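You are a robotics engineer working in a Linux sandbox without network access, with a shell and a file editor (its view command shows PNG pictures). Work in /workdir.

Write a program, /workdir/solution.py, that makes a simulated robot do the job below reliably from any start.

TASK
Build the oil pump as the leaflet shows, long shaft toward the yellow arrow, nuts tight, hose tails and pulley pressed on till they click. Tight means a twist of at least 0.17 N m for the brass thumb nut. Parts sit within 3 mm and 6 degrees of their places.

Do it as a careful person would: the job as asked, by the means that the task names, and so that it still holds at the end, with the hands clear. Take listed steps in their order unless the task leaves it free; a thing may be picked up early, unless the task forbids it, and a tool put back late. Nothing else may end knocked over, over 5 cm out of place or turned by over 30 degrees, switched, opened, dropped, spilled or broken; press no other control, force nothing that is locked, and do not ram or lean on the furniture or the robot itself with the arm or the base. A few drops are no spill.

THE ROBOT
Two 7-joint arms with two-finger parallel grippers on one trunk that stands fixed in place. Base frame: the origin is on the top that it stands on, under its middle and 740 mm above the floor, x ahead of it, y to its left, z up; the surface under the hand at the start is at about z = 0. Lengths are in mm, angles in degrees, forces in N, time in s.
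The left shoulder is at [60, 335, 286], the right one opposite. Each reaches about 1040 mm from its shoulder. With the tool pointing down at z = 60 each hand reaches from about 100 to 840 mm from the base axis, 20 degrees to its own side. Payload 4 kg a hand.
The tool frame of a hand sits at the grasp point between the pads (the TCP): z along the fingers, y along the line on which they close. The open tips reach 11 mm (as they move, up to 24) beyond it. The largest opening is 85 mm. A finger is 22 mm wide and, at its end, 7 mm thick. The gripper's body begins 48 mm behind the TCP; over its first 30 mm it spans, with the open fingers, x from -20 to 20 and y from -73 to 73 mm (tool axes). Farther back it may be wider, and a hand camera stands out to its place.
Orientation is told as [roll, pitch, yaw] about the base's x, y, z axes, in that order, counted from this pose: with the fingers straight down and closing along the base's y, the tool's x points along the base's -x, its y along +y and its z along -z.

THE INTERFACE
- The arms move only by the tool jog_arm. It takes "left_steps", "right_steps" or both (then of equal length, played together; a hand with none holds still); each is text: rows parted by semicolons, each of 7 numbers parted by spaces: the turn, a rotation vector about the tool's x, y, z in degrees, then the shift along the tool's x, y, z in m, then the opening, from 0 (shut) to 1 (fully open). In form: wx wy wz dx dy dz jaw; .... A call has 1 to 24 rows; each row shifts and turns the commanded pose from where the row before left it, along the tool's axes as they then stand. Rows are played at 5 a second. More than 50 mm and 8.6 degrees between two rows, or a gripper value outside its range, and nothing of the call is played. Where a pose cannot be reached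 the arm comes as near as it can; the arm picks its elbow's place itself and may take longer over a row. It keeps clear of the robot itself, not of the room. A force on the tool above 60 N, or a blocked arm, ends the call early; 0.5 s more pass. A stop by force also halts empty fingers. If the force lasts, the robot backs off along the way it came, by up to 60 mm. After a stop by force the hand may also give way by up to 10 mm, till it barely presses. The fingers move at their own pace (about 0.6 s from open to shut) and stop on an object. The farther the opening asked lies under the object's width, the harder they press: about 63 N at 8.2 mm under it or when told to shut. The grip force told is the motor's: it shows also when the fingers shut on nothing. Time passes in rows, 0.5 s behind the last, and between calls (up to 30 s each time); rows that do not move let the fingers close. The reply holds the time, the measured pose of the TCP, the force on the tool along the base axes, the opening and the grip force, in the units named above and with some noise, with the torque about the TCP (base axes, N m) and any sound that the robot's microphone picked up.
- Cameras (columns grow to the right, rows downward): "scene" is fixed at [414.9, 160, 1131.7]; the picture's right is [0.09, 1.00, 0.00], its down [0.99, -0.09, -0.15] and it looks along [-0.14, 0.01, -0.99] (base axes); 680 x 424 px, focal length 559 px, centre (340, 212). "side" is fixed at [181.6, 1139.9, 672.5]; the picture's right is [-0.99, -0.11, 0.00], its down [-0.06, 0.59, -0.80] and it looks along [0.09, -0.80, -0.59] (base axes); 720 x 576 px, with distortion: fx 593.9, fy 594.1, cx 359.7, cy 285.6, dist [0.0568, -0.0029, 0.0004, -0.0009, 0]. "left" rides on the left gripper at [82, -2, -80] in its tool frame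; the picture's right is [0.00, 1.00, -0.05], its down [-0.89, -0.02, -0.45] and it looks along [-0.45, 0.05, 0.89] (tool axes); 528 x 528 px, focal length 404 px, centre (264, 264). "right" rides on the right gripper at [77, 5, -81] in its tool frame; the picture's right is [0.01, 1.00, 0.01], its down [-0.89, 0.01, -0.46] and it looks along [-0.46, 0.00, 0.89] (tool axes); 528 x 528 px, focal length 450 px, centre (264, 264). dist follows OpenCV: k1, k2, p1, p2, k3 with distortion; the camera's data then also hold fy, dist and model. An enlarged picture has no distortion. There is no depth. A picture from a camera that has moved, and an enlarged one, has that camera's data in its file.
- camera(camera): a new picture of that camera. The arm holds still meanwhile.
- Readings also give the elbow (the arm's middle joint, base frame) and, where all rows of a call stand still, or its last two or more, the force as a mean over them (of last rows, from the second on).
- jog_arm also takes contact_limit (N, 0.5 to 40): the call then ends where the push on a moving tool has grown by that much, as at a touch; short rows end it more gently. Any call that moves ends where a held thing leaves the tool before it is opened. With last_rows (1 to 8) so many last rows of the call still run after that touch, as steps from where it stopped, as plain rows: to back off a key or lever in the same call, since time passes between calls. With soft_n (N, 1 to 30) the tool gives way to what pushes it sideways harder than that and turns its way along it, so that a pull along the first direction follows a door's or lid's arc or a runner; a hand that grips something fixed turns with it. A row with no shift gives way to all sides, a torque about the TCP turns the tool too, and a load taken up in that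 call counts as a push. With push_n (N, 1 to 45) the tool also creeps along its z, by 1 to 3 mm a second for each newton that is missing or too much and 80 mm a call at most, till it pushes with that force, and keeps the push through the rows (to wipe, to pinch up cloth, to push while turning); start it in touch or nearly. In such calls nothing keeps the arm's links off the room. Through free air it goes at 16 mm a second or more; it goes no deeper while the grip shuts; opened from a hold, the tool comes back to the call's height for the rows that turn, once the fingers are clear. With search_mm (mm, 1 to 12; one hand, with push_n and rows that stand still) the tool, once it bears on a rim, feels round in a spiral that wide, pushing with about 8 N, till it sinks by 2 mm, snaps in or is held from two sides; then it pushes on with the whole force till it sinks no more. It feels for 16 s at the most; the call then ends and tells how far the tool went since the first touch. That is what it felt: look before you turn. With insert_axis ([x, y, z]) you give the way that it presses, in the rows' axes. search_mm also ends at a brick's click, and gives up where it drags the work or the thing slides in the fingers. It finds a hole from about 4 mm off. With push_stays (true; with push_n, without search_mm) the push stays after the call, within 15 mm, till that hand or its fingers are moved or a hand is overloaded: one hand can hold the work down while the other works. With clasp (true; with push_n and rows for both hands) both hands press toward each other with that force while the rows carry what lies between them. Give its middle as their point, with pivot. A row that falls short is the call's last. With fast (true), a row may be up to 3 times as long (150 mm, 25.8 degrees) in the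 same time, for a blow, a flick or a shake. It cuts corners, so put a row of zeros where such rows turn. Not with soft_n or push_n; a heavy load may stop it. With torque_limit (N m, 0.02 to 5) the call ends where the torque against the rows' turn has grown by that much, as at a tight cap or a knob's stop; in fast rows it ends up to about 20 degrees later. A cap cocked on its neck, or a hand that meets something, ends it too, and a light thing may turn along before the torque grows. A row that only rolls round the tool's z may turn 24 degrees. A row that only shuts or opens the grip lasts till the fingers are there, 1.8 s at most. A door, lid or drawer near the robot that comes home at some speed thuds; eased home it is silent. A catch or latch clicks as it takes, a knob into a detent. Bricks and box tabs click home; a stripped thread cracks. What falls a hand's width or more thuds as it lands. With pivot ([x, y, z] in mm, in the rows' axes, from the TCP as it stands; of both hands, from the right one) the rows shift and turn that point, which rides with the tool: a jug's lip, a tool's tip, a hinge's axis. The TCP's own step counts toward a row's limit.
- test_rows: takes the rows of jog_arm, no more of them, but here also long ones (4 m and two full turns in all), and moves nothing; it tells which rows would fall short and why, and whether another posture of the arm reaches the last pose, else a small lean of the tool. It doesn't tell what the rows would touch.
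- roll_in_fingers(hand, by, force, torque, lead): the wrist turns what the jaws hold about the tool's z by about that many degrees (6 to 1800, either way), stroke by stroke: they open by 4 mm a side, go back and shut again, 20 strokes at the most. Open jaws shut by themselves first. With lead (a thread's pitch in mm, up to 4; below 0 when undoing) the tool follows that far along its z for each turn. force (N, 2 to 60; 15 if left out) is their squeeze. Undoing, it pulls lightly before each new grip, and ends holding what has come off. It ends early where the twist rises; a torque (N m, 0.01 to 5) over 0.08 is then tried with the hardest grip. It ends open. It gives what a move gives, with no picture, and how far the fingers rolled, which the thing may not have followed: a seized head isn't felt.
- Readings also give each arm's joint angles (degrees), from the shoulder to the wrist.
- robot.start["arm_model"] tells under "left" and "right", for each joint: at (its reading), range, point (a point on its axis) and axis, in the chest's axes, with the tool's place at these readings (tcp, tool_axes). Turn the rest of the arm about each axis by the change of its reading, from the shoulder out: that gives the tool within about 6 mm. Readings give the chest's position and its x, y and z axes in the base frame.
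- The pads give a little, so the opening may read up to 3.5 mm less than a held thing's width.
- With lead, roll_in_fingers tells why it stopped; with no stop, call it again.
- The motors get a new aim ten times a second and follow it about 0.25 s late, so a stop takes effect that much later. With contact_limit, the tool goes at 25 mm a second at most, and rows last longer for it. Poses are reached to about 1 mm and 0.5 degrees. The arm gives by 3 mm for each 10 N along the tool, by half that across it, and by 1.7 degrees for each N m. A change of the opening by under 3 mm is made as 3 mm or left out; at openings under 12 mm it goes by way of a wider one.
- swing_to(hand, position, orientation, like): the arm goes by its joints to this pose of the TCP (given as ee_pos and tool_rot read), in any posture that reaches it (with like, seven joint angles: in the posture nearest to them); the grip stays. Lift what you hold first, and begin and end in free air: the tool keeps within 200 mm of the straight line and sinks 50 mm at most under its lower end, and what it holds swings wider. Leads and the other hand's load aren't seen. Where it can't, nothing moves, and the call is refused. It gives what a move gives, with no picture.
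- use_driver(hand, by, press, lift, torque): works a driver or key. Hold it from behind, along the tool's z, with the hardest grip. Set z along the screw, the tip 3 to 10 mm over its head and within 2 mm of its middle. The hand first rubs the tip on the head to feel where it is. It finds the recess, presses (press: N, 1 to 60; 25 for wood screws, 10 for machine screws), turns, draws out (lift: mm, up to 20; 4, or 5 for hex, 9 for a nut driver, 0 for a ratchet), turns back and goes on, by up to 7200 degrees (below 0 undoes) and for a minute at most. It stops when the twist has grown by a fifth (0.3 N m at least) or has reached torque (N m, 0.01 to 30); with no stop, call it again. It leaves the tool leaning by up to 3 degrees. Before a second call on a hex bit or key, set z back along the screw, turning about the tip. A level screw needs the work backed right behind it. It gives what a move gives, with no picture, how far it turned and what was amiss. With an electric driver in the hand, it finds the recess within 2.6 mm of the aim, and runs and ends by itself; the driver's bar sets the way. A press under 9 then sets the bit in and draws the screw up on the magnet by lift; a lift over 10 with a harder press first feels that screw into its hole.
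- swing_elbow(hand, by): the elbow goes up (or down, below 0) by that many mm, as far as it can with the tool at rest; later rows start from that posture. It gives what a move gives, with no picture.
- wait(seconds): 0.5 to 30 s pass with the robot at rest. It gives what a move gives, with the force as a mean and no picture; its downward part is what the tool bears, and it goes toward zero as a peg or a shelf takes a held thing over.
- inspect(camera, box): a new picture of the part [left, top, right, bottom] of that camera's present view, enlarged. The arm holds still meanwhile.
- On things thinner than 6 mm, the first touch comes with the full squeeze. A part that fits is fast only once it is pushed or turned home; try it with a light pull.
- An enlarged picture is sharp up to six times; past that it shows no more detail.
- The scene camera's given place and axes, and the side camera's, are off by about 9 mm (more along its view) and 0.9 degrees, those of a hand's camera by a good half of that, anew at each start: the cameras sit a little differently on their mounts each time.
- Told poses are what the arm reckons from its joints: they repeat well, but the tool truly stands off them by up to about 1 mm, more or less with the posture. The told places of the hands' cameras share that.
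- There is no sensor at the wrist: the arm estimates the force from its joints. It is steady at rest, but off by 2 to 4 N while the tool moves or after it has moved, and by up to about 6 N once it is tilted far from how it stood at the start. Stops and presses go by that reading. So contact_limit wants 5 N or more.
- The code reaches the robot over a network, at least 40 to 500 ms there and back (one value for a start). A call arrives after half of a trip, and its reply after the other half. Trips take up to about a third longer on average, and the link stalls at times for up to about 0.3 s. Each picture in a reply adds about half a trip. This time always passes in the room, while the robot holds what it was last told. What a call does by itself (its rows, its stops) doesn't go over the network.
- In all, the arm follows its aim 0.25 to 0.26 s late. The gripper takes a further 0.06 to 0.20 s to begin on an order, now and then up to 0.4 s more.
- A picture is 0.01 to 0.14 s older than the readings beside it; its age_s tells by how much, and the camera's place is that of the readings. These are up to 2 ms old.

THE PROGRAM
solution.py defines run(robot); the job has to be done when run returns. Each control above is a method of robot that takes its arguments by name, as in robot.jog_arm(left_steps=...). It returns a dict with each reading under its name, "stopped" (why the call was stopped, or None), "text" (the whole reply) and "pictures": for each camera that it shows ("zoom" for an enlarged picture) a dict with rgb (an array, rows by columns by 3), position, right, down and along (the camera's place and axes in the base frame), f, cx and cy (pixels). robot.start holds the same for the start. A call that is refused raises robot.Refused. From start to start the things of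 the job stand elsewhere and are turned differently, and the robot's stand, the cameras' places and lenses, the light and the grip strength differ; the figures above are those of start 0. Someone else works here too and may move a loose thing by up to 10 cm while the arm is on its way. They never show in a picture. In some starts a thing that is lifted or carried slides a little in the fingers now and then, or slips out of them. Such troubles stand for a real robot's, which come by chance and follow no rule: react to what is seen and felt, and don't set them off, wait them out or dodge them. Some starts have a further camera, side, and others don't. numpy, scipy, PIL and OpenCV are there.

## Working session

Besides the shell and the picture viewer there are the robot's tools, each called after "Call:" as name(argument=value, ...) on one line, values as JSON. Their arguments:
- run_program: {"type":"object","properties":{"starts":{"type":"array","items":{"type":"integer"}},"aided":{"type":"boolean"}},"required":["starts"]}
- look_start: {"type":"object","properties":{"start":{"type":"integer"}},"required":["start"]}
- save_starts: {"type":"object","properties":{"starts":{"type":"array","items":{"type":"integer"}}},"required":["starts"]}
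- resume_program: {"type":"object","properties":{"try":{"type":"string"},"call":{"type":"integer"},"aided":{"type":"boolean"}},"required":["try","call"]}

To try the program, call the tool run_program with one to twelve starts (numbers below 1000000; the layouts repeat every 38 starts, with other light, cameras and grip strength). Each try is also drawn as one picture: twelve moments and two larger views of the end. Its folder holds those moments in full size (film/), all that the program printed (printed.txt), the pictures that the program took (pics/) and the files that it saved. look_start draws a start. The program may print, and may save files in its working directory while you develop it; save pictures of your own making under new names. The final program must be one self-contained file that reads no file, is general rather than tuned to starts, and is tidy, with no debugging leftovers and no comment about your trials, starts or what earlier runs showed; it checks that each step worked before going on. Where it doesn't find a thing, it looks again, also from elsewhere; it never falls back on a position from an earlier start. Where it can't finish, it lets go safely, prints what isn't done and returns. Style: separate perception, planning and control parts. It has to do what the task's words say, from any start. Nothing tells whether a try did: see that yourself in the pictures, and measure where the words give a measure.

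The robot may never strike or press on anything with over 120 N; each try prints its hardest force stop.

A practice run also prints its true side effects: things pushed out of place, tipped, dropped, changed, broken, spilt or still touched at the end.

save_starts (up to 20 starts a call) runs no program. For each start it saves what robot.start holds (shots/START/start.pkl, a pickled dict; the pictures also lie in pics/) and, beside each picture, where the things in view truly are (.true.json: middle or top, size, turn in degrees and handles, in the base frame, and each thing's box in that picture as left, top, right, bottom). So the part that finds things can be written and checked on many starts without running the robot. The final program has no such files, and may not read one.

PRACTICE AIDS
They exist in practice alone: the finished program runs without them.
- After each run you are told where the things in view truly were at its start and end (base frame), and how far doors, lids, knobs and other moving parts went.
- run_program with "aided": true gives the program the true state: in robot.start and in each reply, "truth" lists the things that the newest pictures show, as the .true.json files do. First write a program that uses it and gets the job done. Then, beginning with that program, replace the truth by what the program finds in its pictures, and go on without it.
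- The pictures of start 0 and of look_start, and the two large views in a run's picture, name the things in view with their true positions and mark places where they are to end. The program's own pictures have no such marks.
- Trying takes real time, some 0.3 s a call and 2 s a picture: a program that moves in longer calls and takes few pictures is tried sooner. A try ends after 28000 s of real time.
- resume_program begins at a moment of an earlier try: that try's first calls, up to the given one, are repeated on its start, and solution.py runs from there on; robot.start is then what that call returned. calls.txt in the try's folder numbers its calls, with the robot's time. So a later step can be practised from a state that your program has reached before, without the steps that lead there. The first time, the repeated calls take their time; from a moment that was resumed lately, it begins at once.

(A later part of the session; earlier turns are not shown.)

View /workdir/v/scenes1.png

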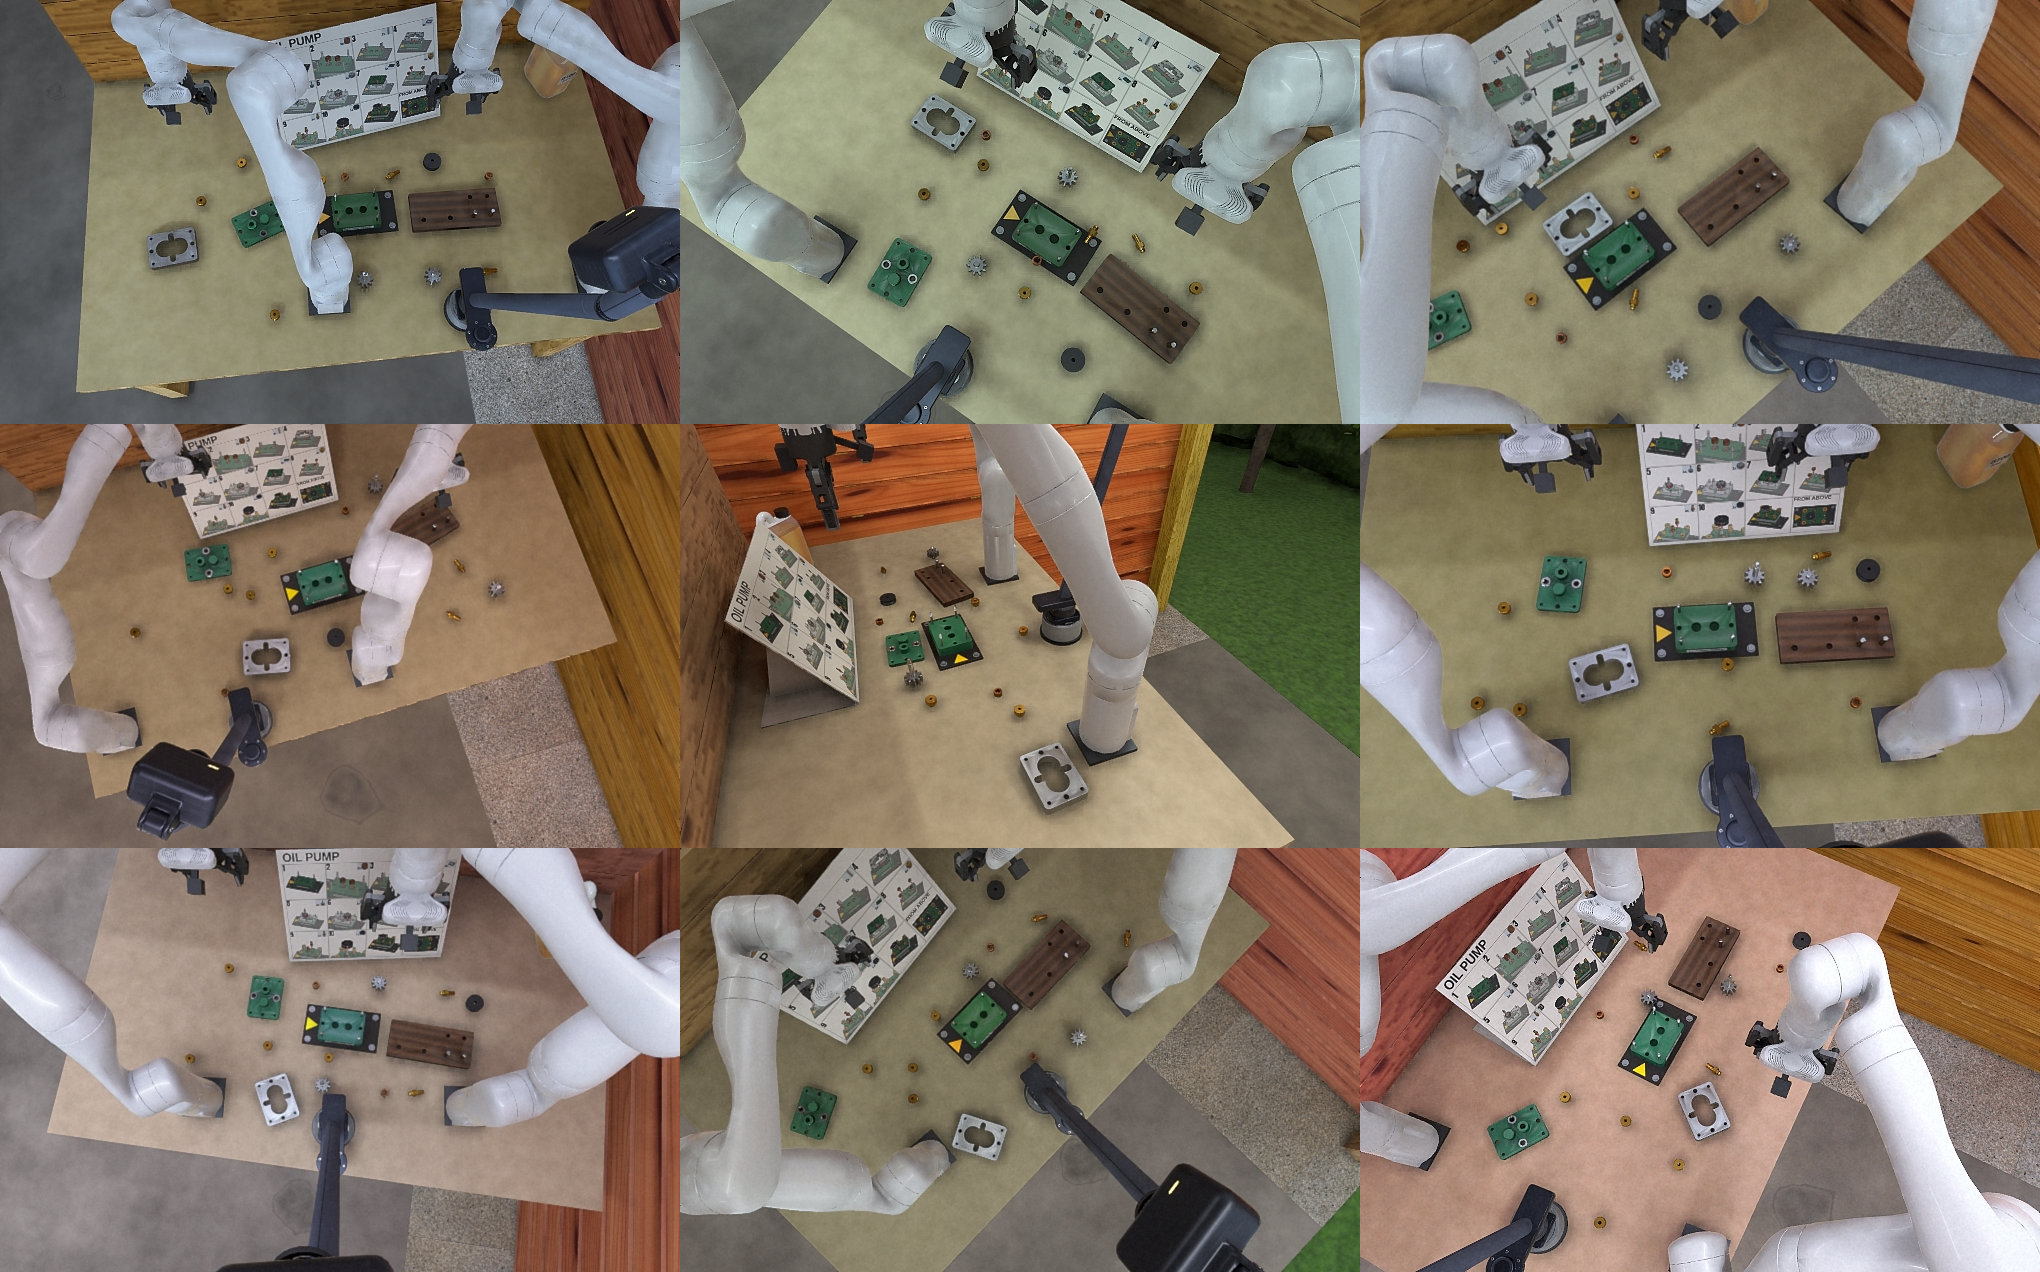

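```bash
cd /workdir; cat > truthlib.py <<'E'
import json,glob,pickle
def things(s):
    out=[]
    for f in sorted(glob.glob(f'/workdir/shots/{s}/pics/*.true.json')):
        for t in json.load(open(f))['things']:
            if not any(o['name']==t['name'] and o.get('centre')==t.get('centre') for o in out): out.append(t)
    return sorted(out,key=lambda t:t['name'])
def start(s): return pickle.load(open(f'/workdir/shots/{s}/start.pkl','rb'))
E
python3 -c "
from truthlib import *
ab={'belt pulley':'P','brass thumb nut':'N','bronze bush':'B','dowel pin':'D','gear case':'CASE','hose tail':'H','long shaft gear':'LG','short shaft gear':'SG','oil pump leaflet':'LEAF','pump cover':'COV'}
for s in range(40):
    T=things(s); st=start(s)
    print(s,len(T),list(st['pictures']),'Lb',st['arm_model']['left']['point'][0],'Rb',st['arm_model']['right']['point'][0],st['chest position'],st['left_ee_pos'],st['right_ee_pos'],st['pictures']['left']['f'],st['pictures']['right']['f'])
    print('   ',' '.join(f\"{ab.get(t['name'],t['name'])}({t['centre'][0]:.0f},{t['centre'][1]:.0f},{t['centre'][2]:.0f})\"+(f\"t{t['tilt']}\" if t['tilt'] not in (0,96) else '') for t in T))
"
```

```text
0 16 ['scene', 'right', 'left', 'side'] Lb [60.0, 330.0, -128.3] Rb [60.0, -330.0, -128.3] [-0.1, -0.0, 285.9] [433.9, 542.7, 316.2] [376.4, 3.4, 298.2] 404.1 450.0
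    P(392,90,7) N(393,534,10) N(275,712,10) N(345,394,10) N(357,457,10) B(463,261,6) B(241,-139,6) D(183,-30,25) D(209,-64,25) CASE(236,511,9) H(361,-103,8) H(418,295,8) LG(203,253,41) LEAF(621,132,129) COV(427,705,12) SG(460,197,22)
1 16 ['scene', 'right', 'left', 'side'] Lb [60.0, 330.0, -128.3] Rb [60.0, -330.0, -128.3] [0.0, 0.1, 285.8] [428.6, 167.0, 304.6] [502.0, -208.6, 275.2] 383.0 375.5
    P(151,-86,3) N(422,84,5) N(253,161,5) N(208,156,5) N(377,380,5) B(153,-259,2) B(211,-201,2) D(345,-171,21) D(349,-213,21) CASE(518,339,5) H(181,37,3) H(461,-132,3) jerrycan cap(535,-462,186) LG(265,-326,36) COV(188,490,8) SG(380,-342,17)
2 16 ['scene', 'right', 'left', 'side'] Lb [60.0, 330.0, -128.3] Rb [60.0, -330.0, -128.3] [0.1, 0.0, 285.7] [430.5, 161.7, 344.5] [477.1, -260.3, 274.1] 393.3 366.3
    P(364,204,-1) N(185,448,1) N(416,-196,1) N(227,-95,9) N(210,337,1) B(416,32,-2) B(110,271,-2) D(230,-322,17) D(228,-365,17) CASE(239,207,1) H(124,-6,-1) H(316,-471,-1) LG(372,-153,33) LEAF(590,-14,124) COV(424,362,4) SG(126,78,13)
3 16 ['scene', 'right', 'left', 'side'] Lb [60.0, 330.0, -128.3] Rb [60.0, -330.0, -128.3] [-0.1, 0.0, 285.8] [411.3, 473.1, 309.6] [370.6, 63.8, 263.4] 412.2 422.5
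    P(354,-205,0) N(97,434,2) N(76,169,2) N(268,412,2) N(467,398,2) B(446,-161,-1) B(393,70,-1) D(218,-189,19) D(214,-233,19) CASE(364,624,2) H(370,-17,0) H(156,-49,0) LG(174,158,34) LEAF(630,109,133) COV(419,250,5) SG(228,-10,12)t40
4 16 ['scene', 'right', 'left', 'side'] Lb [60.0, 330.0, -128.3] Rb [60.0, -330.0, -128.3] [0.2, -0.2, 285.8] [448.0, 103.3, 303.6] [477.8, -258.7, 329.0] 445.3 379.7
    P(417,-137,7) N(417,452,9) N(426,129,9) N(268,235,9) N(187,81,9) B(442,-46,6) B(396,-199,6) D(259,-296,25) D(254,-339,25) CASE(251,408,9) H(161,-146,7) H(428,-330,7) LG(302,-102,41) LEAF(610,-101,141) COV(578,235,12) SG(172,-294,22)
5 16 ['scene', 'right', 'left', 'side'] Lb [60.0, 330.0, -128.3] Rb [60.0, -330.0, -128.3] [-0.2, 0.0, 286.0] [453.3, -80.3, 325.9] [395.8, -486.4, 296.2] 389.0 445.9
    P(637,-235,6) N(141,17,8) N(281,-307,8) N(300,-364,8) N(323,-94,8) B(182,-226,5) B(498,-533,5) D(675,-456,24) D(713,-479,24) CASE(70,-174,8) H(751,-284,6) H(798,-356,6) LG(475,-156,40) LEAF(629,-15,139) COV(132,164,11) SG(677,-286,20)
6 16 ['scene', 'right', 'left', 'side'] Lb [60.0, 330.0, -128.3] Rb [60.0, -330.0, -128.3] [-0.1, 0.2, 285.8] [403.1, 426.2, 351.6] [374.1, -44.8, 305.0] 374.1 391.4
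    P(461,-88,-2) N(167,399,0) N(301,559,0) N(150,187,0) N(412,-9,0) B(181,139,-3) B(432,106,-3) D(258,-157,15) D(257,-199,15) CASE(334,312,0) H(450,-12,-2) H(48,-175,-2) LG(411,-193,30) parts block(281,-115,-1) COV(426,493,2) SG(180,-55,12)
7 16 ['scene', 'right', 'left', 'side'] Lb [60.0, 330.0, -128.3] Rb [60.0, -330.0, -128.3] [-0.1, -0.1, 285.7] [424.8, 175.1, 334.1] [502.3, -206.9, 291.1] 365.8 446.4
    P(309,408,1) N(18,-257,3) N(295,301,3) N(283,212,3) N(428,312,3) B(149,-47,0) B(433,-86,0) D(271,-362,18) D(275,-403,18) CASE(382,167,3) H(266,-144,1) H(442,-15,1) LG(176,-117,34) LEAF(590,-85,136) COV(158,155,5) SG(218,-207,15)
8 16 ['scene', 'right', 'left', 'side'] Lb [60.0, 330.0, -128.3] Rb [60.0, -330.0, -128.3] [-0.0, 0.0, 285.8] [451.0, 90.4, 299.9] [457.1, -294.8, 286.3] 370.6 357.7
    P(402,-158,-1) N(88,171,1) N(341,300,1) N(470,-221,1) N(392,45,1) B(459,2,-2) B(282,325,-2) D(285,-284,16) D(318,-309,16) CASE(274,155,1) H(421,-282,-1) H(404,-49,-1) LG(195,-3,31) LEAF(630,-29,133) COV(489,250,3) SG(396,-421,12)
9 16 ['scene', 'right', 'left', 'side'] Lb [60.0, 330.0, -128.3] Rb [60.0, -330.0, -128.3] [-0.1, -0.0, 285.7] [428.8, 165.6, 291.9] [407.3, -212.6, 362.5] 359.2 361.2
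    P(480,-411,1) N(498,267,3) N(394,-18,3) N(353,315,3) N(171,-125,3) B(461,-290,0) B(403,-246,0) D(272,-365,18) D(268,-406,18) CASE(228,253,3) H(448,-512,1) H(114,-206,1) LG(235,-132,33) LEAF(628,-61,134) COV(286,106,5) SG(473,-162,15)
10 16 ['scene', 'right', 'left', 'side'] Lb [60.0, 330.0, -128.3] Rb [60.0, -330.0, -128.3] [0.0, -0.1, 285.7] [429.0, 617.9, 285.1] [374.9, 29.2, 341.3] 441.7 422.7
    P(404,32,-2) N(18,465,1) N(434,542,1) N(331,648,1) N(368,332,1) B(378,269,-3) B(352,-112,-3) D(237,-51,17) D(237,-96,17) CASE(207,719,1) H(92,-69,-1) H(373,142,-1) LG(87,242,33) parts block(261,-6,-1) COV(260,501,3) SG(86,73,13)
11 16 ['scene', 'right', 'left', 'side'] Lb [60.0, 330.0, -128.3] Rb [60.0, -330.0, -128.3] [0.1, 0.0, 285.6] [435.1, 148.9, 322.3] [415.1, -197.9, 334.2] 362.8 364.6
    P(137,-203,-1) N(263,218,2) N(197,-59,2) N(378,-341,2) N(378,148,2) B(440,180,-2) B(264,-48,6) D(261,-304,17) D(255,-346,17) CASE(415,270,1) H(401,-205,0) H(366,-114,7) LG(442,-15,33) LEAF(636,64,122) COV(106,173,4) SG(194,47,14)
12 16 ['scene', 'right', 'left', 'side'] Lb [60.0, 330.0, -128.3] Rb [60.0, -330.0, -128.3] [0.1, 0.1, 285.8] [437.1, 142.8, 271.3] [415.8, -196.8, 331.2] 417.9 430.1
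    P(129,33,-1) N(395,-24,1) N(378,256,1) N(525,207,1) N(552,281,1) B(286,265,-2) B(484,-109,-2) D(222,-202,17) D(217,-243,17) CASE(426,96,1) H(241,122,-1) H(421,-129,-1) LG(91,157,32) LEAF(629,-3,129) COV(476,411,4) SG(101,-160,13)
13 16 ['scene', 'right', 'left', 'side'] Lb [60.0, 330.0, -128.3] Rb [60.0, -330.0, -128.3] [-0.1, 0.0, 285.8] [542.6, -17.6, 290.0] [351.7, -518.7, 351.8] 392.3 400.1
    P(154,-265,7) N(422,-160,10) N(354,-23,10) N(323,-76,10) N(303,239,10) B(491,-384,6) B(89,48,6) D(371,-598,26) D(384,-641,26) CASE(150,-78,9) H(255,-637,7) H(129,-580,7) LG(530,-479,42) LEAF(612,-174,123) COV(444,14,12) SG(165,-708,22)
14 16 ['scene', 'right', 'left', 'side'] Lb [60.0, 330.0, -128.3] Rb [60.0, -330.0, -128.3] [0.0, -0.1, 286.0] [458.0, -36.4, 367.0] [379.2, -514.3, 338.6] 357.6 356.6
    P(406,-302,-1) N(176,-194,1) N(194,222,1) N(95,-25,1) N(361,131,1) B(219,152,-2) B(439,-202,-2) D(228,-375,17) D(238,-416,17) CASE(189,384,1) H(352,-192,-1) H(402,-476,-1) jerrycan cap(644,-585,182) LG(386,61,32) COV(391,-72,4) SG(236,-507,13)
15 16 ['scene', 'right', 'left', 'side'] Lb [60.0, 330.0, -128.3] Rb [60.0, -330.0, -128.3] [-0.1, -0.1, 285.7] [492.0, 232.8, 268.8] [430.7, -161.0, 316.5] 423.7 435.1
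    P(392,-329,4) N(221,-23,6) N(379,398,6) N(193,446,6) N(174,368,6) B(428,76,3) B(127,-254,3) D(237,-279,22) D(235,-322,22) CASE(229,211,6) H(105,6,4) H(434,-241,4) LG(394,-96,38) LEAF(579,-91,120) COV(424,288,9) SG(380,-200,18)
16 16 ['scene', 'right', 'left', 'side'] Lb [60.0, 330.0, -128.3] Rb [60.0, -330.0, -128.3] [-0.1, -0.0, 285.7] [481.2, 252.4, 297.6] [359.9, -109.2, 363.6] 357.6 370.4
    P(338,-363,0) N(201,178,2) N(175,19,2) N(160,375,2) N(409,295,2) B(90,-127,-1) B(373,61,-1) D(194,-283,18) D(189,-325,18) CASE(63,145,2) H(93,-208,0) H(363,-290,0) LG(104,31,33) LEAF(546,-63,122) COV(334,194,5) SG(378,-106,14)
17 16 ['scene', 'right', 'left', 'side'] Lb [60.0, 330.0, -128.3] Rb [60.0, -330.0, -128.3] [-0.1, -0.1, 285.7] [431.4, 158.9, 304.9] [415.7, -196.5, 331.7] 445.2 409.2
    P(483,-237,2) N(264,218,4) N(329,90,4) N(202,267,4) N(335,308,4) B(91,-34,1) B(376,-131,1) D(231,-258,21) D(237,-301,21) CASE(21,199,4) H(355,-276,2) H(169,-415,2) LG(54,-151,36) LEAF(567,114,136) COV(338,487,7) SG(358,-51,17)
18 16 ['scene', 'right', 'left', 'side'] Lb [60.0, 330.0, -128.3] Rb [60.0, -330.0, -128.3] [-0.0, 0.0, 285.9] [543.1, -4.5, 299.3] [416.0, -349.8, 302.3] 450.5 416.3
    P(865,-310,-1) N(268,-78,2) N(269,72,2) N(50,-115,2) N(221,-224,2) B(487,87,-2) B(768,-283,-2) D(767,-121,17) D(809,-126,17) CASE(353,-232,1) H(699,70,0) H(455,-219,0) LG(662,-180,33) LEAF(526,231,119) COV(162,138,4) SG(565,-11,14)
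19 16 ['scene', 'right', 'left', 'side'] Lb [60.0, 330.0, -128.3] Rb [60.0, -330.0, -128.3] [0.0, 0.2, 285.8] [367.7, 81.4, 362.9] [468.3, -276.3, 301.5] 378.3 427.0
    P(457,-426,0) N(260,-291,3) N(469,-304,3) N(394,196,3) N(398,-150,3) B(322,-295,7) B(372,128,-1) D(268,-519,18) D(259,-560,18) CASE(227,182,2) H(290,44,1) H(179,-271,1) LG(306,-147,41) LEAF(621,-282,116) COV(441,-3,5) SG(197,-211,14)
20 16 ['scene', 'right', 'left', 'side'] Lb [60.0, 330.0, -128.3] Rb [60.0, -330.0, -128.3] [-0.1, 0.0, 285.8] [459.5, 1.4, 374.3] [461.3, -447.3, 327.7] 442.8 357.0
    P(413,364,6) N(115,152,8) N(249,138,8) N(410,-278,8) N(266,490,8) B(402,-215,5) B(56,-238,5) D(237,-291,24) D(231,-334,24) CASE(418,205,8) H(165,15,6) H(367,-156,6) jerrycan cap(616,-662,188) LG(454,-407,40) COV(234,329,11) SG(83,-64,21)
21 16 ['scene', 'right', 'left', 'side'] Lb [60.0, 330.0, -128.3] Rb [60.0, -330.0, -128.3] [0.1, 0.1, 285.8] [540.4, 55.9, 292.2] [367.3, -276.7, 341.4] 367.8 442.8
    P(424,60,5) N(452,403,7) N(432,484,7) N(53,-119,7) N(152,303,7) B(402,394,3) B(433,-168,3) D(206,-222,24) D(213,-266,24) CASE(430,237,7) H(242,66,5) H(380,-138,5) LG(405,-58,40) LEAF(623,71,123) COV(192,197,10) SG(341,-322,20)
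22 16 ['scene', 'right', 'left', 'side'] Lb [60.0, 330.0, -128.3] Rb [60.0, -330.0, -128.3] [-0.1, -0.0, 285.9] [423.5, 179.3, 333.9] [421.9, -182.7, 308.9] 437.6 446.8
    P(439,-424,8) N(474,-14,10) N(145,2,10) N(209,316,10) N(402,26,10) B(300,249,7) B(448,-98,7) D(161,-349,26) D(157,-392,26) CASE(384,162,10) H(297,-350,8) H(288,-267,8) LG(429,-228,42) LEAF(629,-29,131) COV(508,275,12) SG(211,-121,22)
23 16 ['scene', 'right', 'left', 'side'] Lb [60.0, 330.0, -128.3] Rb [60.0, -330.0, -128.3] [0.0, 0.2, 285.8] [456.7, 55.5, 374.3] [355.8, -291.2, 365.9] 358.9 431.8
    P(543,-310,6) N(286,125,9) N(144,231,9) N(235,259,9) N(392,36,9) B(305,-230,5) B(431,-255,5) D(333,-449,24) D(351,-489,24) CASE(346,257,8) H(433,-213,6) H(234,-207,6) LG(213,-95,40) LEAF(613,19,128) COV(286,424,11) SG(450,-353,21)
24 16 ['scene', 'right', 'left', 'side'] Lb [60.0, 330.0, -128.3] Rb [60.0, -330.0, -128.3] [0.2, -0.1, 285.8] [482.7, 250.2, 335.3] [514.1, -176.6, 264.3] 389.3 431.1
    P(409,34,0) N(447,327,3) N(581,355,3) N(106,136,3) N(242,434,3) B(249,-68,-1) B(373,-73,-1) D(213,-256,18) D(214,-299,18) CASE(189,351,2) H(395,-32,0) H(408,-318,0) LG(146,161,8)t108 LEAF(598,49,125) COV(328,322,5) SG(89,13,15)
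25 16 ['scene', 'right', 'left', 'side'] Lb [60.0, 330.0, -128.3] Rb [60.0, -330.0, -128.3] [0.1, -0.1, 285.7] [406.5, 423.1, 359.6] [374.7, 37.0, 310.4] 399.9 372.8
    P(187,-397,5) N(244,338,7) N(382,177,7) N(235,405,7) N(407,-265,7) B(159,134,4) B(262,510,4) D(238,-253,23) D(236,-297,23) CASE(66,149,7) H(79,-51,5) H(331,-10,13) LG(406,-59,39) LEAF(602,-22,126) COV(347,273,10) SG(344,67,19)
26 16 ['scene', 'right', 'left', 'side'] Lb [60.0, 330.0, -128.3] Rb [60.0, -330.0, -128.3] [0.0, -0.0, 285.5] [384.2, 253.3, 353.2] [366.6, -82.3, 344.7] 415.2 360.3
    P(137,-187,-2) N(298,223,1) N(250,210,1) N(157,402,1) N(236,374,1) B(390,-199,-3) B(190,-66,-3) D(272,-244,16) D(276,-287,16) CASE(315,505,0) H(274,-406,-1) H(390,-126,-1) LG(415,105,32) LEAF(593,43,123) COV(524,337,3) SG(464,-276,13)
27 16 ['scene', 'right', 'left', 'side'] Lb [60.0, 330.0, -128.3] Rb [60.0, -330.0, -128.3] [0.1, -0.3, 285.8] [457.4, 49.0, 367.2] [505.9, -479.7, 258.4] 399.3 361.5
    P(408,-30,-1) N(146,52,1) N(318,319,1) N(393,55,1) N(429,410,1) B(400,139,-2) B(459,-314,-2) D(235,-307,17) D(227,-350,17) CASE(439,231,1) H(376,-100,-1) H(62,-237,-1) jerrycan cap(565,-640,181) LG(473,-402,33) COV(264,165,4) SG(328,-473,13)
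28 16 ['scene', 'right', 'left', 'side'] Lb [60.0, 330.0, -128.3] Rb [60.0, -330.0, -128.3] [-0.2, 0.1, 285.8] [452.6, 81.9, 333.7] [475.5, -263.2, 319.0] 386.6 393.4
    P(164,-525,2) N(180,93,5) N(261,229,5) N(188,-21,5) N(379,-438,5) B(386,-347,1) B(247,33,1) D(238,-397,21) D(235,-441,21) CASE(362,126,5) H(384,-72,3) H(408,-202,3) LG(168,-179,36) LEAF(583,-112,137) COV(389,299,7) SG(177,-70,17)
29 16 ['scene', 'right', 'left', 'side'] Lb [60.0, 330.0, -128.3] Rb [60.0, -330.0, -128.3] [0.1, 0.0, 286.0] [439.6, 134.2, 290.2] [483.6, -247.5, 266.5] 402.2 413.9
    P(412,-398,6) N(286,307,9) N(105,60,9) N(213,304,9) N(374,387,9) B(404,-60,5) B(154,-322,5) D(275,-331,25) D(281,-375,25) CASE(331,181,8) H(183,-203,6) H(419,-177,6) LG(148,-33,41) LEAF(602,-136,134) COV(518,326,11) SG(201,-121,21)
30 16 ['scene', 'right', 'left', 'side'] Lb [60.0, 330.0, -128.3] Rb [60.0, -330.0, -128.3] [0.1, -0.1, 285.8] [473.9, 266.1, 323.8] [438.7, -135.2, 320.3] 415.4 379.9
    P(424,-56,-1) N(201,396,1) N(594,-304,1) N(255,175,1) N(225,69,1) B(349,345,-2) B(449,342,-2) D(328,-290,17) D(322,-333,17) CASE(63,154,1) H(445,64,-1) H(456,-259,-1) LG(238,20,33) LEAF(593,-42,119) COV(378,227,4) SG(209,-105,13)
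31 16 ['scene', 'right', 'left', 'side'] Lb [60.0, 330.0, -128.3] Rb [60.0, -330.0, -128.3] [-0.1, -0.0, 285.9] [459.9, 18.2, 368.1] [290.7, -746.1, 262.8] 404.9 393.6
    P(396,-407,4) N(129,64,6) N(364,-498,6) N(89,-108,6) N(384,-332,6) B(392,-203,3) B(250,252,3) D(229,-513,21) D(221,-554,21) CASE(287,96,6) H(377,-554,4) H(416,-281,4) LG(71,-434,36) COV(399,-41,8) SG(333,-274,18) small jerrycan(590,-862,106)
32 16 ['scene', 'right', 'left', 'side'] Lb [60.0, 330.0, -128.3] Rb [60.0, -330.0, -128.3] [-0.1, -0.2, 285.9] [443.4, 122.1, 276.4] [387.3, -247.1, 364.4] 414.7 447.2
    P(421,-178,5) N(211,-16,8) N(248,44,8) N(321,365,8) N(174,280,8) B(361,-469,4) B(446,-95,4) D(251,-375,24) D(243,-418,24) CASE(309,282,7) H(158,-263,6) H(414,-388,6) LG(321,-161,48) LEAF(617,-106,123) COV(164,144,10) SG(538,-416,20)
33 16 ['scene', 'right', 'left', 'side'] Lb [60.0, 330.0, -128.3] Rb [60.0, -330.0, -128.3] [-0.1, -0.0, 285.6] [446.7, 108.9, 312.8] [506.1, -294.8, 274.7] 391.5 390.3
    P(90,-153,4) N(310,205,6) N(152,260,6) N(473,54,6) N(160,52,6) B(224,-330,3) B(417,-349,3) D(286,-361,22) D(284,-404,22) CASE(254,135,6) H(486,-253,4) H(411,-155,4) LG(126,-503,38) LEAF(627,-135,122) COV(385,361,9) SG(369,-62,18)
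34 16 ['scene', 'right', 'left', 'side'] Lb [60.0, 330.0, -128.3] Rb [60.0, -330.0, -128.3] [0.0, 0.0, 286.0] [447.7, 105.5, 319.0] [477.5, -259.2, 330.6] 364.3 370.6
    P(628,149,-1) N(484,53,2) N(285,191,2) N(281,137,2) N(129,-131,2) B(830,115,-2) B(697,150,-2) D(817,-30,18) D(862,-27,18) CASE(458,-162,1) H(524,134,0) H(658,-178,0) LG(427,112,34) LEAF(536,313,126) COV(282,-233,4) SG(928,-184,14)
35 16 ['scene', 'right', 'left', 'side'] Lb [60.0, 330.0, -128.3] Rb [60.0, -330.0, -128.3] [0.0, 0.1, 285.8] [441.4, 568.2, 313.5] [376.3, 8.7, 366.4] 392.8 369.0
    P(493,-147,2) N(180,-332,5) N(83,209,5) N(330,322,5) N(305,249,5) B(454,111,1) B(207,104,1) D(204,-195,21) D(195,-238,21) CASE(351,594,4) H(436,27,3) H(70,-229,3) LG(160,28,37) LEAF(637,155,137) COV(460,332,7) SG(387,-84,17)
36 16 ['scene', 'right', 'left', 'side'] Lb [60.0, 330.0, -128.3] Rb [60.0, -330.0, -128.3] [-0.1, 0.2, 285.8] [456.1, 56.6, 372.5] [453.0, -443.3, 294.3] 416.2 359.7
    P(376,128,5) N(183,-263,7) N(358,473,7) N(446,116,7) N(223,147,7) B(364,-218,4) B(338,-158,4) D(240,-278,23) D(238,-321,23) CASE(95,178,7) H(443,-49,5) H(140,-337,5) jerrycan cap(568,-619,187) LG(289,97,46) COV(447,249,10) SG(374,-402,19)
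37 16 ['scene', 'right', 'left', 'side'] Lb [60.0, 330.0, -128.3] Rb [60.0, -330.0, -128.3] [0.0, 0.0, 285.7] [540.0, 59.1, 302.9] [362.2, -283.4, 354.9] 365.2 445.9
    P(267,362,6) N(403,367,8) N(34,257,8) N(75,-245,8) N(239,478,8) B(359,-342,5) B(356,-48,5) D(225,-273,24) D(222,-315,24) CASE(151,66,8) H(161,-122,6) H(270,-94,6) LG(190,-415,39) LEAF(539,68,123) COV(306,206,11) SG(405,-236,20)
38 16 ['scene', 'right', 'left', 'side'] Lb [60.0, 330.0, -128.3] Rb [60.0, -330.0, -128.3] [-0.0, -0.2, 285.6] [449.6, 551.5, 325.2] [373.9, 38.7, 267.0] 423.8 357.4
    P(392,90,7) N(393,534,10) N(275,712,10) N(345,394,10) N(357,457,10) B(463,261,6) B(241,-139,6) D(183,-30,25) D(209,-64,25) CASE(236,511,9) H(360,-102,8) H(418,295,8) LG(203,253,41) LEAF(621,132,129) COV(427,705,12) SG(460,197,22)
39 16 ['scene', 'right', 'left', 'side'] Lb [60.0, 330.0, -128.3] Rb [60.0, -330.0, -128.3] [-0.1, 0.2, 285.8] [435.8, 145.3, 280.1] [473.0, -267.6, 309.1] 385.1 355.2
    P(151,-86,3) N(422,84,5) N(253,161,5) N(208,156,5) N(377,380,5) B(153,-259,2) B(211,-201,2) D(345,-171,21) D(349,-213,21) CASE(518,339,5) H(183,35,3) H(461,-129,3) jerrycan cap(535,-462,186) LG(265,-326,36) COV(188,490,8) SG(380,-342,17)
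```

```bash
cd /workdir; python3 -c "
from truthlib import *
import collections
d=collections.defaultdict(list)
for s in range(40):
    for t in things(s): d[t['name']].append((s,tuple(t['size']),t['tilt']))
for k,v in d.items():
    print(k,collections.Counter([(x[1],x[2]) for x in v]))
for s in range(40):
    print(s,[ (t['name'],t['yaw']) for t in things(s) if 'leaf' in t['name'] or 'block' in t['name']], set(k for t in things(s) for k in t))
"
python3 -c "
from PIL import Image
for part in range(2,4):
    W=Image.new('RGB',(680*3,424*4))
    for i in range(10):
        W.paste(Image.open(f'shots/{(part-2)*10+i+19}/pics/000_scene.png'),((i%3)*680,(i//3)*424))
    W.save(f'v/scenes{part}.png')
"
```

```text
belt pulley Counter({((46.0, 46.0, 15.0), 0): 13, ((45.0, 45.0, 15.0), 0): 13, ((47.0, 47.0, 16.0), 0): 9, ((48.0, 48.0, 16.0), 0): 4, ((44.0, 44.0, 15.0), 0): 1})
brass thumb nut Counter({((24.0, 24.0, 20.0), 0): 80, ((25.0, 25.0, 21.0), 0): 32, ((23.0, 23.0, 20.0), 0): 28, ((24.0, 24.0, 21.0), 0): 12, ((23.0, 23.0, 19.0), 0): 8})
bronze bush Counter({((19.0, 19.0, 13.0), 0): 56, ((20.0, 20.0, 14.0), 0): 20, ((20.0, 20.0, 13.0), 0): 4})
dowel pin Counter({((10.0, 10.0, 41.0), 0): 24, ((9.0, 9.0, 39.0), 0): 22, ((10.0, 10.0, 40.0), 0): 20, ((10.0, 10.0, 42.0), 0): 8, ((9.0, 9.0, 40.0), 0): 6})
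gear case Counter({((117.0, 86.0, 20.0), 0): 7, ((115.0, 85.0, 19.0), 0): 5, ((120.0, 88.0, 20.0), 0): 5, ((114.0, 84.0, 19.0), 0): 5, ((118.0, 87.0, 20.0), 0): 4, ((116.0, 86.0, 19.0), 0): 3, ((113.0, 84.0, 19.0), 0): 3, ((122.0, 90.0, 20.0), 0): 3, ((119.0, 88.0, 20.0), 0): 2, ((121.0, 89.0, 20.0), 0): 1, ((120.0, 89.0, 20.0), 0): 1, ((113.0, 83.0, 19.0), 0): 1})
hose tail Counter({((16.0, 18.0, 40.0), 96): 24, ((16.0, 19.0, 41.0), 96): 22, ((17.0, 19.0, 42.0), 96): 16, ((16.0, 19.0, 40.0), 96): 6, ((17.0, 20.0, 42.0), 96): 6, ((16.0, 18.0, 39.0), 96): 4, ((17.0, 19.0, 41.0), 96): 2})
long shaft gear Counter({((42.0, 41.0, 85.0), 0): 5, ((40.0, 39.0, 81.0), 0): 5, ((41.0, 39.0, 81.0), 0): 4, ((41.0, 40.0, 83.0), 0): 4, ((41.0, 39.0, 82.0), 0): 3, ((42.0, 40.0, 83.0), 0): 3, ((42.0, 40.0, 84.0), 0): 3, ((40.0, 39.0, 80.0), 0): 3, ((43.0, 41.0, 86.0), 0): 3, ((42.0, 41.0, 84.0), 0): 2, ((43.0, 41.0, 85.0), 0): 1, ((43.0, 42.0, 86.0), 0): 1, ((41.0, 40.0, 83.0), 108): 1, ((40.0, 38.0, 80.0), 0): 1, ((41.0, 40.0, 82.0), 0): 1})
oil pump leaflet Counter({((421.0, 193.0, 266.0), 0): 3, ((408.0, 187.0, 258.0), 0): 2, ((393.0, 180.0, 248.0), 0): 2, ((409.0, 188.0, 259.0), 0): 2, ((451.0, 207.0, 285.0), 0): 2, ((447.0, 205.0, 282.0), 0): 1, ((449.0, 206.0, 283.0), 0): 1, ((446.0, 205.0, 282.0), 0): 1, ((452.0, 207.0, 285.0), 0): 1, ((448.0, 205.0, 283.0), 0): 1, ((445.0, 204.0, 281.0), 0): 1, ((412.0, 189.0, 260.0), 0): 1, ((434.0, 199.0, 274.0), 0): 1, ((450.0, 207.0, 284.0), 0): 1, ((402.0, 184.0, 254.0), 0): 1, ((390.0, 179.0, 247.0), 0): 1, ((400.0, 183.0, 253.0), 0): 1, ((417.0, 191.0, 263.0), 0): 1, ((406.0, 186.0, 257.0), 0): 1, ((429.0, 197.0, 271.0), 0): 1, ((406.0, 186.0, 256.0), 0): 1, ((396.0, 181.0, 250.0), 0): 1, ((397.0, 182.0, 251.0), 0): 1, ((425.0, 195.0, 269.0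), 0): 1, ((394.0, 181.0, 249.0), 0): 1})
pump cover Counter({((117.0, 86.0, 25.0), 0): 7, ((114.0, 84.0, 24.0), 0): 5, ((115.0, 85.0, 24.0), 0): 4, ((118.0, 87.0, 25.0), 0): 4, ((116.0, 86.0, 25.0), 0): 3, ((113.0, 84.0, 24.0), 0): 3, ((120.0, 88.0, 25.0), 0): 3, ((122.0, 90.0, 26.0), 0): 3, ((120.0, 88.0, 26.0), 0): 2, ((119.0, 88.0, 25.0), 0): 2, ((121.0, 89.0, 26.0), 0): 1, ((120.0, 89.0, 26.0), 0): 1, ((115.0, 85.0, 25.0), 0): 1, ((113.0, 83.0, 24.0), 0): 1})
short shaft gear Counter({((40.0, 39.0, 43.0), 0): 8, ((42.0, 41.0, 45.0), 0): 6, ((41.0, 40.0, 44.0), 0): 6, ((41.0, 39.0, 43.0), 0): 5, ((42.0, 40.0, 44.0), 0): 4, ((43.0, 41.0, 46.0), 0): 3, ((41.0, 39.0, 44.0), 0): 2, ((42.0, 40.0, 45.0), 0): 2, ((42.0, 41.0, 45.0), 40): 1, ((43.0, 41.0, 45.0), 0): 1, ((43.0, 42.0, 46.0), 0): 1, ((40.0, 38.0, 43.0), 0): 1})
jerrycan cap Counter({((38.0, 38.0, 20.0), 0): 6})
parts block Counter({((214.0, 97.0, 17.0), 0): 1, ((228.0, 103.0, 18.0), 0): 1})
small jerrycan Counter({((85.0, 127.0, 219.0), 0): 1})
0 [('oil pump leaflet', -102.0)] {'yaw', 'box', 'name', 'centre', 'foot_top_z', 'size', 'handles', 'tilt'}
1 [] {'yaw', 'box', 'name', 'centre', 'foot_top_z', 'size', 'handles', 'tilt'}
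2 [('oil pump leaflet', -81.0)] {'yaw', 'box', 'name', 'centre', 'foot_top_z', 'size', 'handles', 'tilt'}
3 [('oil pump leaflet', -88.0)] {'yaw', 'box', 'name', 'centre', 'foot_top_z', 'size', 'handles', 'tilt'}
4 [('oil pump leaflet', -94.0)] {'yaw', 'box', 'name', 'centre', 'foot_top_z', 'size', 'handles', 'tilt'}
5 [('oil pump leaflet', -36.0)] {'yaw', 'box', 'name', 'centre', 'foot_top_z', 'size', 'handles', 'tilt'}
6 [('parts block', -91.0)] {'yaw', 'box', 'name', 'centre', 'foot_top_z', 'size', 'handles', 'tilt'}
7 [('oil pump leaflet', -92.0)] {'yaw', 'box', 'name', 'centre', 'foot_top_z', 'size', 'handles', 'tilt'}
8 [('oil pump leaflet', -95.0)] {'yaw', 'box', 'name', 'centre', 'foot_top_z', 'size', 'handles', 'tilt'}
9 [('oil pump leaflet', -81.0)] {'yaw', 'box', 'name', 'centre', 'foot_top_z', 'size', 'handles', 'tilt'}
10 [('parts block', -90.0)] {'yaw', 'box', 'name', 'centre', 'foot_top_z', 'size', 'handles', 'tilt'}
11 [('oil pump leaflet', -92.0)] {'yaw', 'box', 'name', 'centre', 'foot_top_z', 'size', 'handles', 'tilt'}
12 [('oil pump leaflet', -97.0)] {'yaw', 'box', 'name', 'centre', 'foot_top_z', 'size', 'handles', 'tilt'}
13 [('oil pump leaflet', -88.0)] {'yaw', 'box', 'name', 'centre', 'foot_top_z', 'size', 'handles', 'tilt'}
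14 [] {'yaw', 'box', 'name', 'centre', 'foot_top_z', 'size', 'handles', 'tilt'}
15 [('oil pump leaflet', -91.0)] {'yaw', 'box', 'name', 'centre', 'foot_top_z', 'size', 'handles', 'tilt'}
16 [('oil pump leaflet', -86.0)] {'yaw', 'box', 'name', 'centre', 'foot_top_z', 'size', 'handles', 'tilt'}
17 [('oil pump leaflet', -78.0)] {'yaw', 'box', 'name', 'centre', 'foot_top_z', 'size', 'handles', 'tilt'}
18 [('oil pump leaflet', -9.0)] {'yaw', 'box', 'name', 'centre', 'foot_top_z', 'size', 'handles', 'tilt'}
19 [('oil pump leaflet', -88.0)] {'yaw', 'box', 'name', 'centre', 'foot_top_z', 'size', 'handles', 'tilt'}
20 [] {'yaw', 'box', 'name', 'centre', 'foot_top_z', 'size', 'handles', 'tilt'}
21 [('oil pump leaflet', -108.0)] {'yaw', 'box', 'name', 'centre', 'foot_top_z', 'size', 'handles', 'tilt'}
22 [('oil pump leaflet', -85.0)] {'yaw', 'box', 'name', 'centre', 'foot_top_z', 'size', 'handles', 'tilt'}
23 [('oil pump leaflet', -81.0)] {'yaw', 'box', 'name', 'centre', 'foot_top_z', 'size', 'handles', 'tilt'}
24 [('oil pump leaflet', -85.0)] {'yaw', 'box', 'name', 'centre', 'foot_top_z', 'size', 'handles', 'tilt'}
25 [('oil pump leaflet', -69.0)] {'yaw', 'box', 'name', 'centre', 'foot_top_z', 'size', 'handles', 'tilt'}
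26 [('oil pump leaflet', -80.0)] {'yaw', 'box', 'name', 'centre', 'foot_top_z', 'size', 'handles', 'tilt'}
27 [] {'yaw', 'box', 'name', 'centre', 'foot_top_z', 'size', 'handles', 'tilt'}
28 [('oil pump leaflet', -87.0)] {'yaw', 'box', 'name', 'centre', 'foot_top_z', 'size', 'handles', 'tilt'}
29 [('oil pump leaflet', -83.0)] {'yaw', 'box', 'name', 'centre', 'foot_top_z', 'size', 'handles', 'tilt'}
30 [('oil pump leaflet', -92.0)] {'yaw', 'box', 'name', 'centre', 'foot_top_z', 'size', 'handles', 'tilt'}
31 [] {'yaw', 'box', 'name', 'centre', 'foot_top_z', 'size', 'handles', 'tilt'}
32 [('oil pump leaflet', -97.0)] {'yaw', 'box', 'name', 'centre', 'foot_top_z', 'size', 'handles', 'tilt'}
33 [('oil pump leaflet', -84.0)] {'yaw', 'box', 'name', 'centre', 'foot_top_z', 'size', 'handles', 'tilt'}
34 [('oil pump leaflet', 2.0)] {'yaw', 'box', 'name', 'centre', 'foot_top_z', 'size', 'handles', 'tilt'}
35 [('oil pump leaflet', -97.0)] {'yaw', 'box', 'name', 'centre', 'foot_top_z', 'size', 'handles', 'tilt'}
36 [] {'yaw', 'box', 'name', 'centre', 'foot_top_z', 'size', 'handles', 'tilt'}
37 [('oil pump leaflet', -97.0)] {'yaw', 'box', 'name', 'centre', 'foot_top_z', 'size', 'handles', 'tilt'}
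38 [('oil pump leaflet', -102.0)] {'yaw', 'box', 'name', 'centre', 'foot_top_z', 'size', 'handles', 'tilt'}
39 [] {'yaw', 'box', 'name', 'centre', 'foot_top_z', 'size', 'handles', 'tilt'}
```

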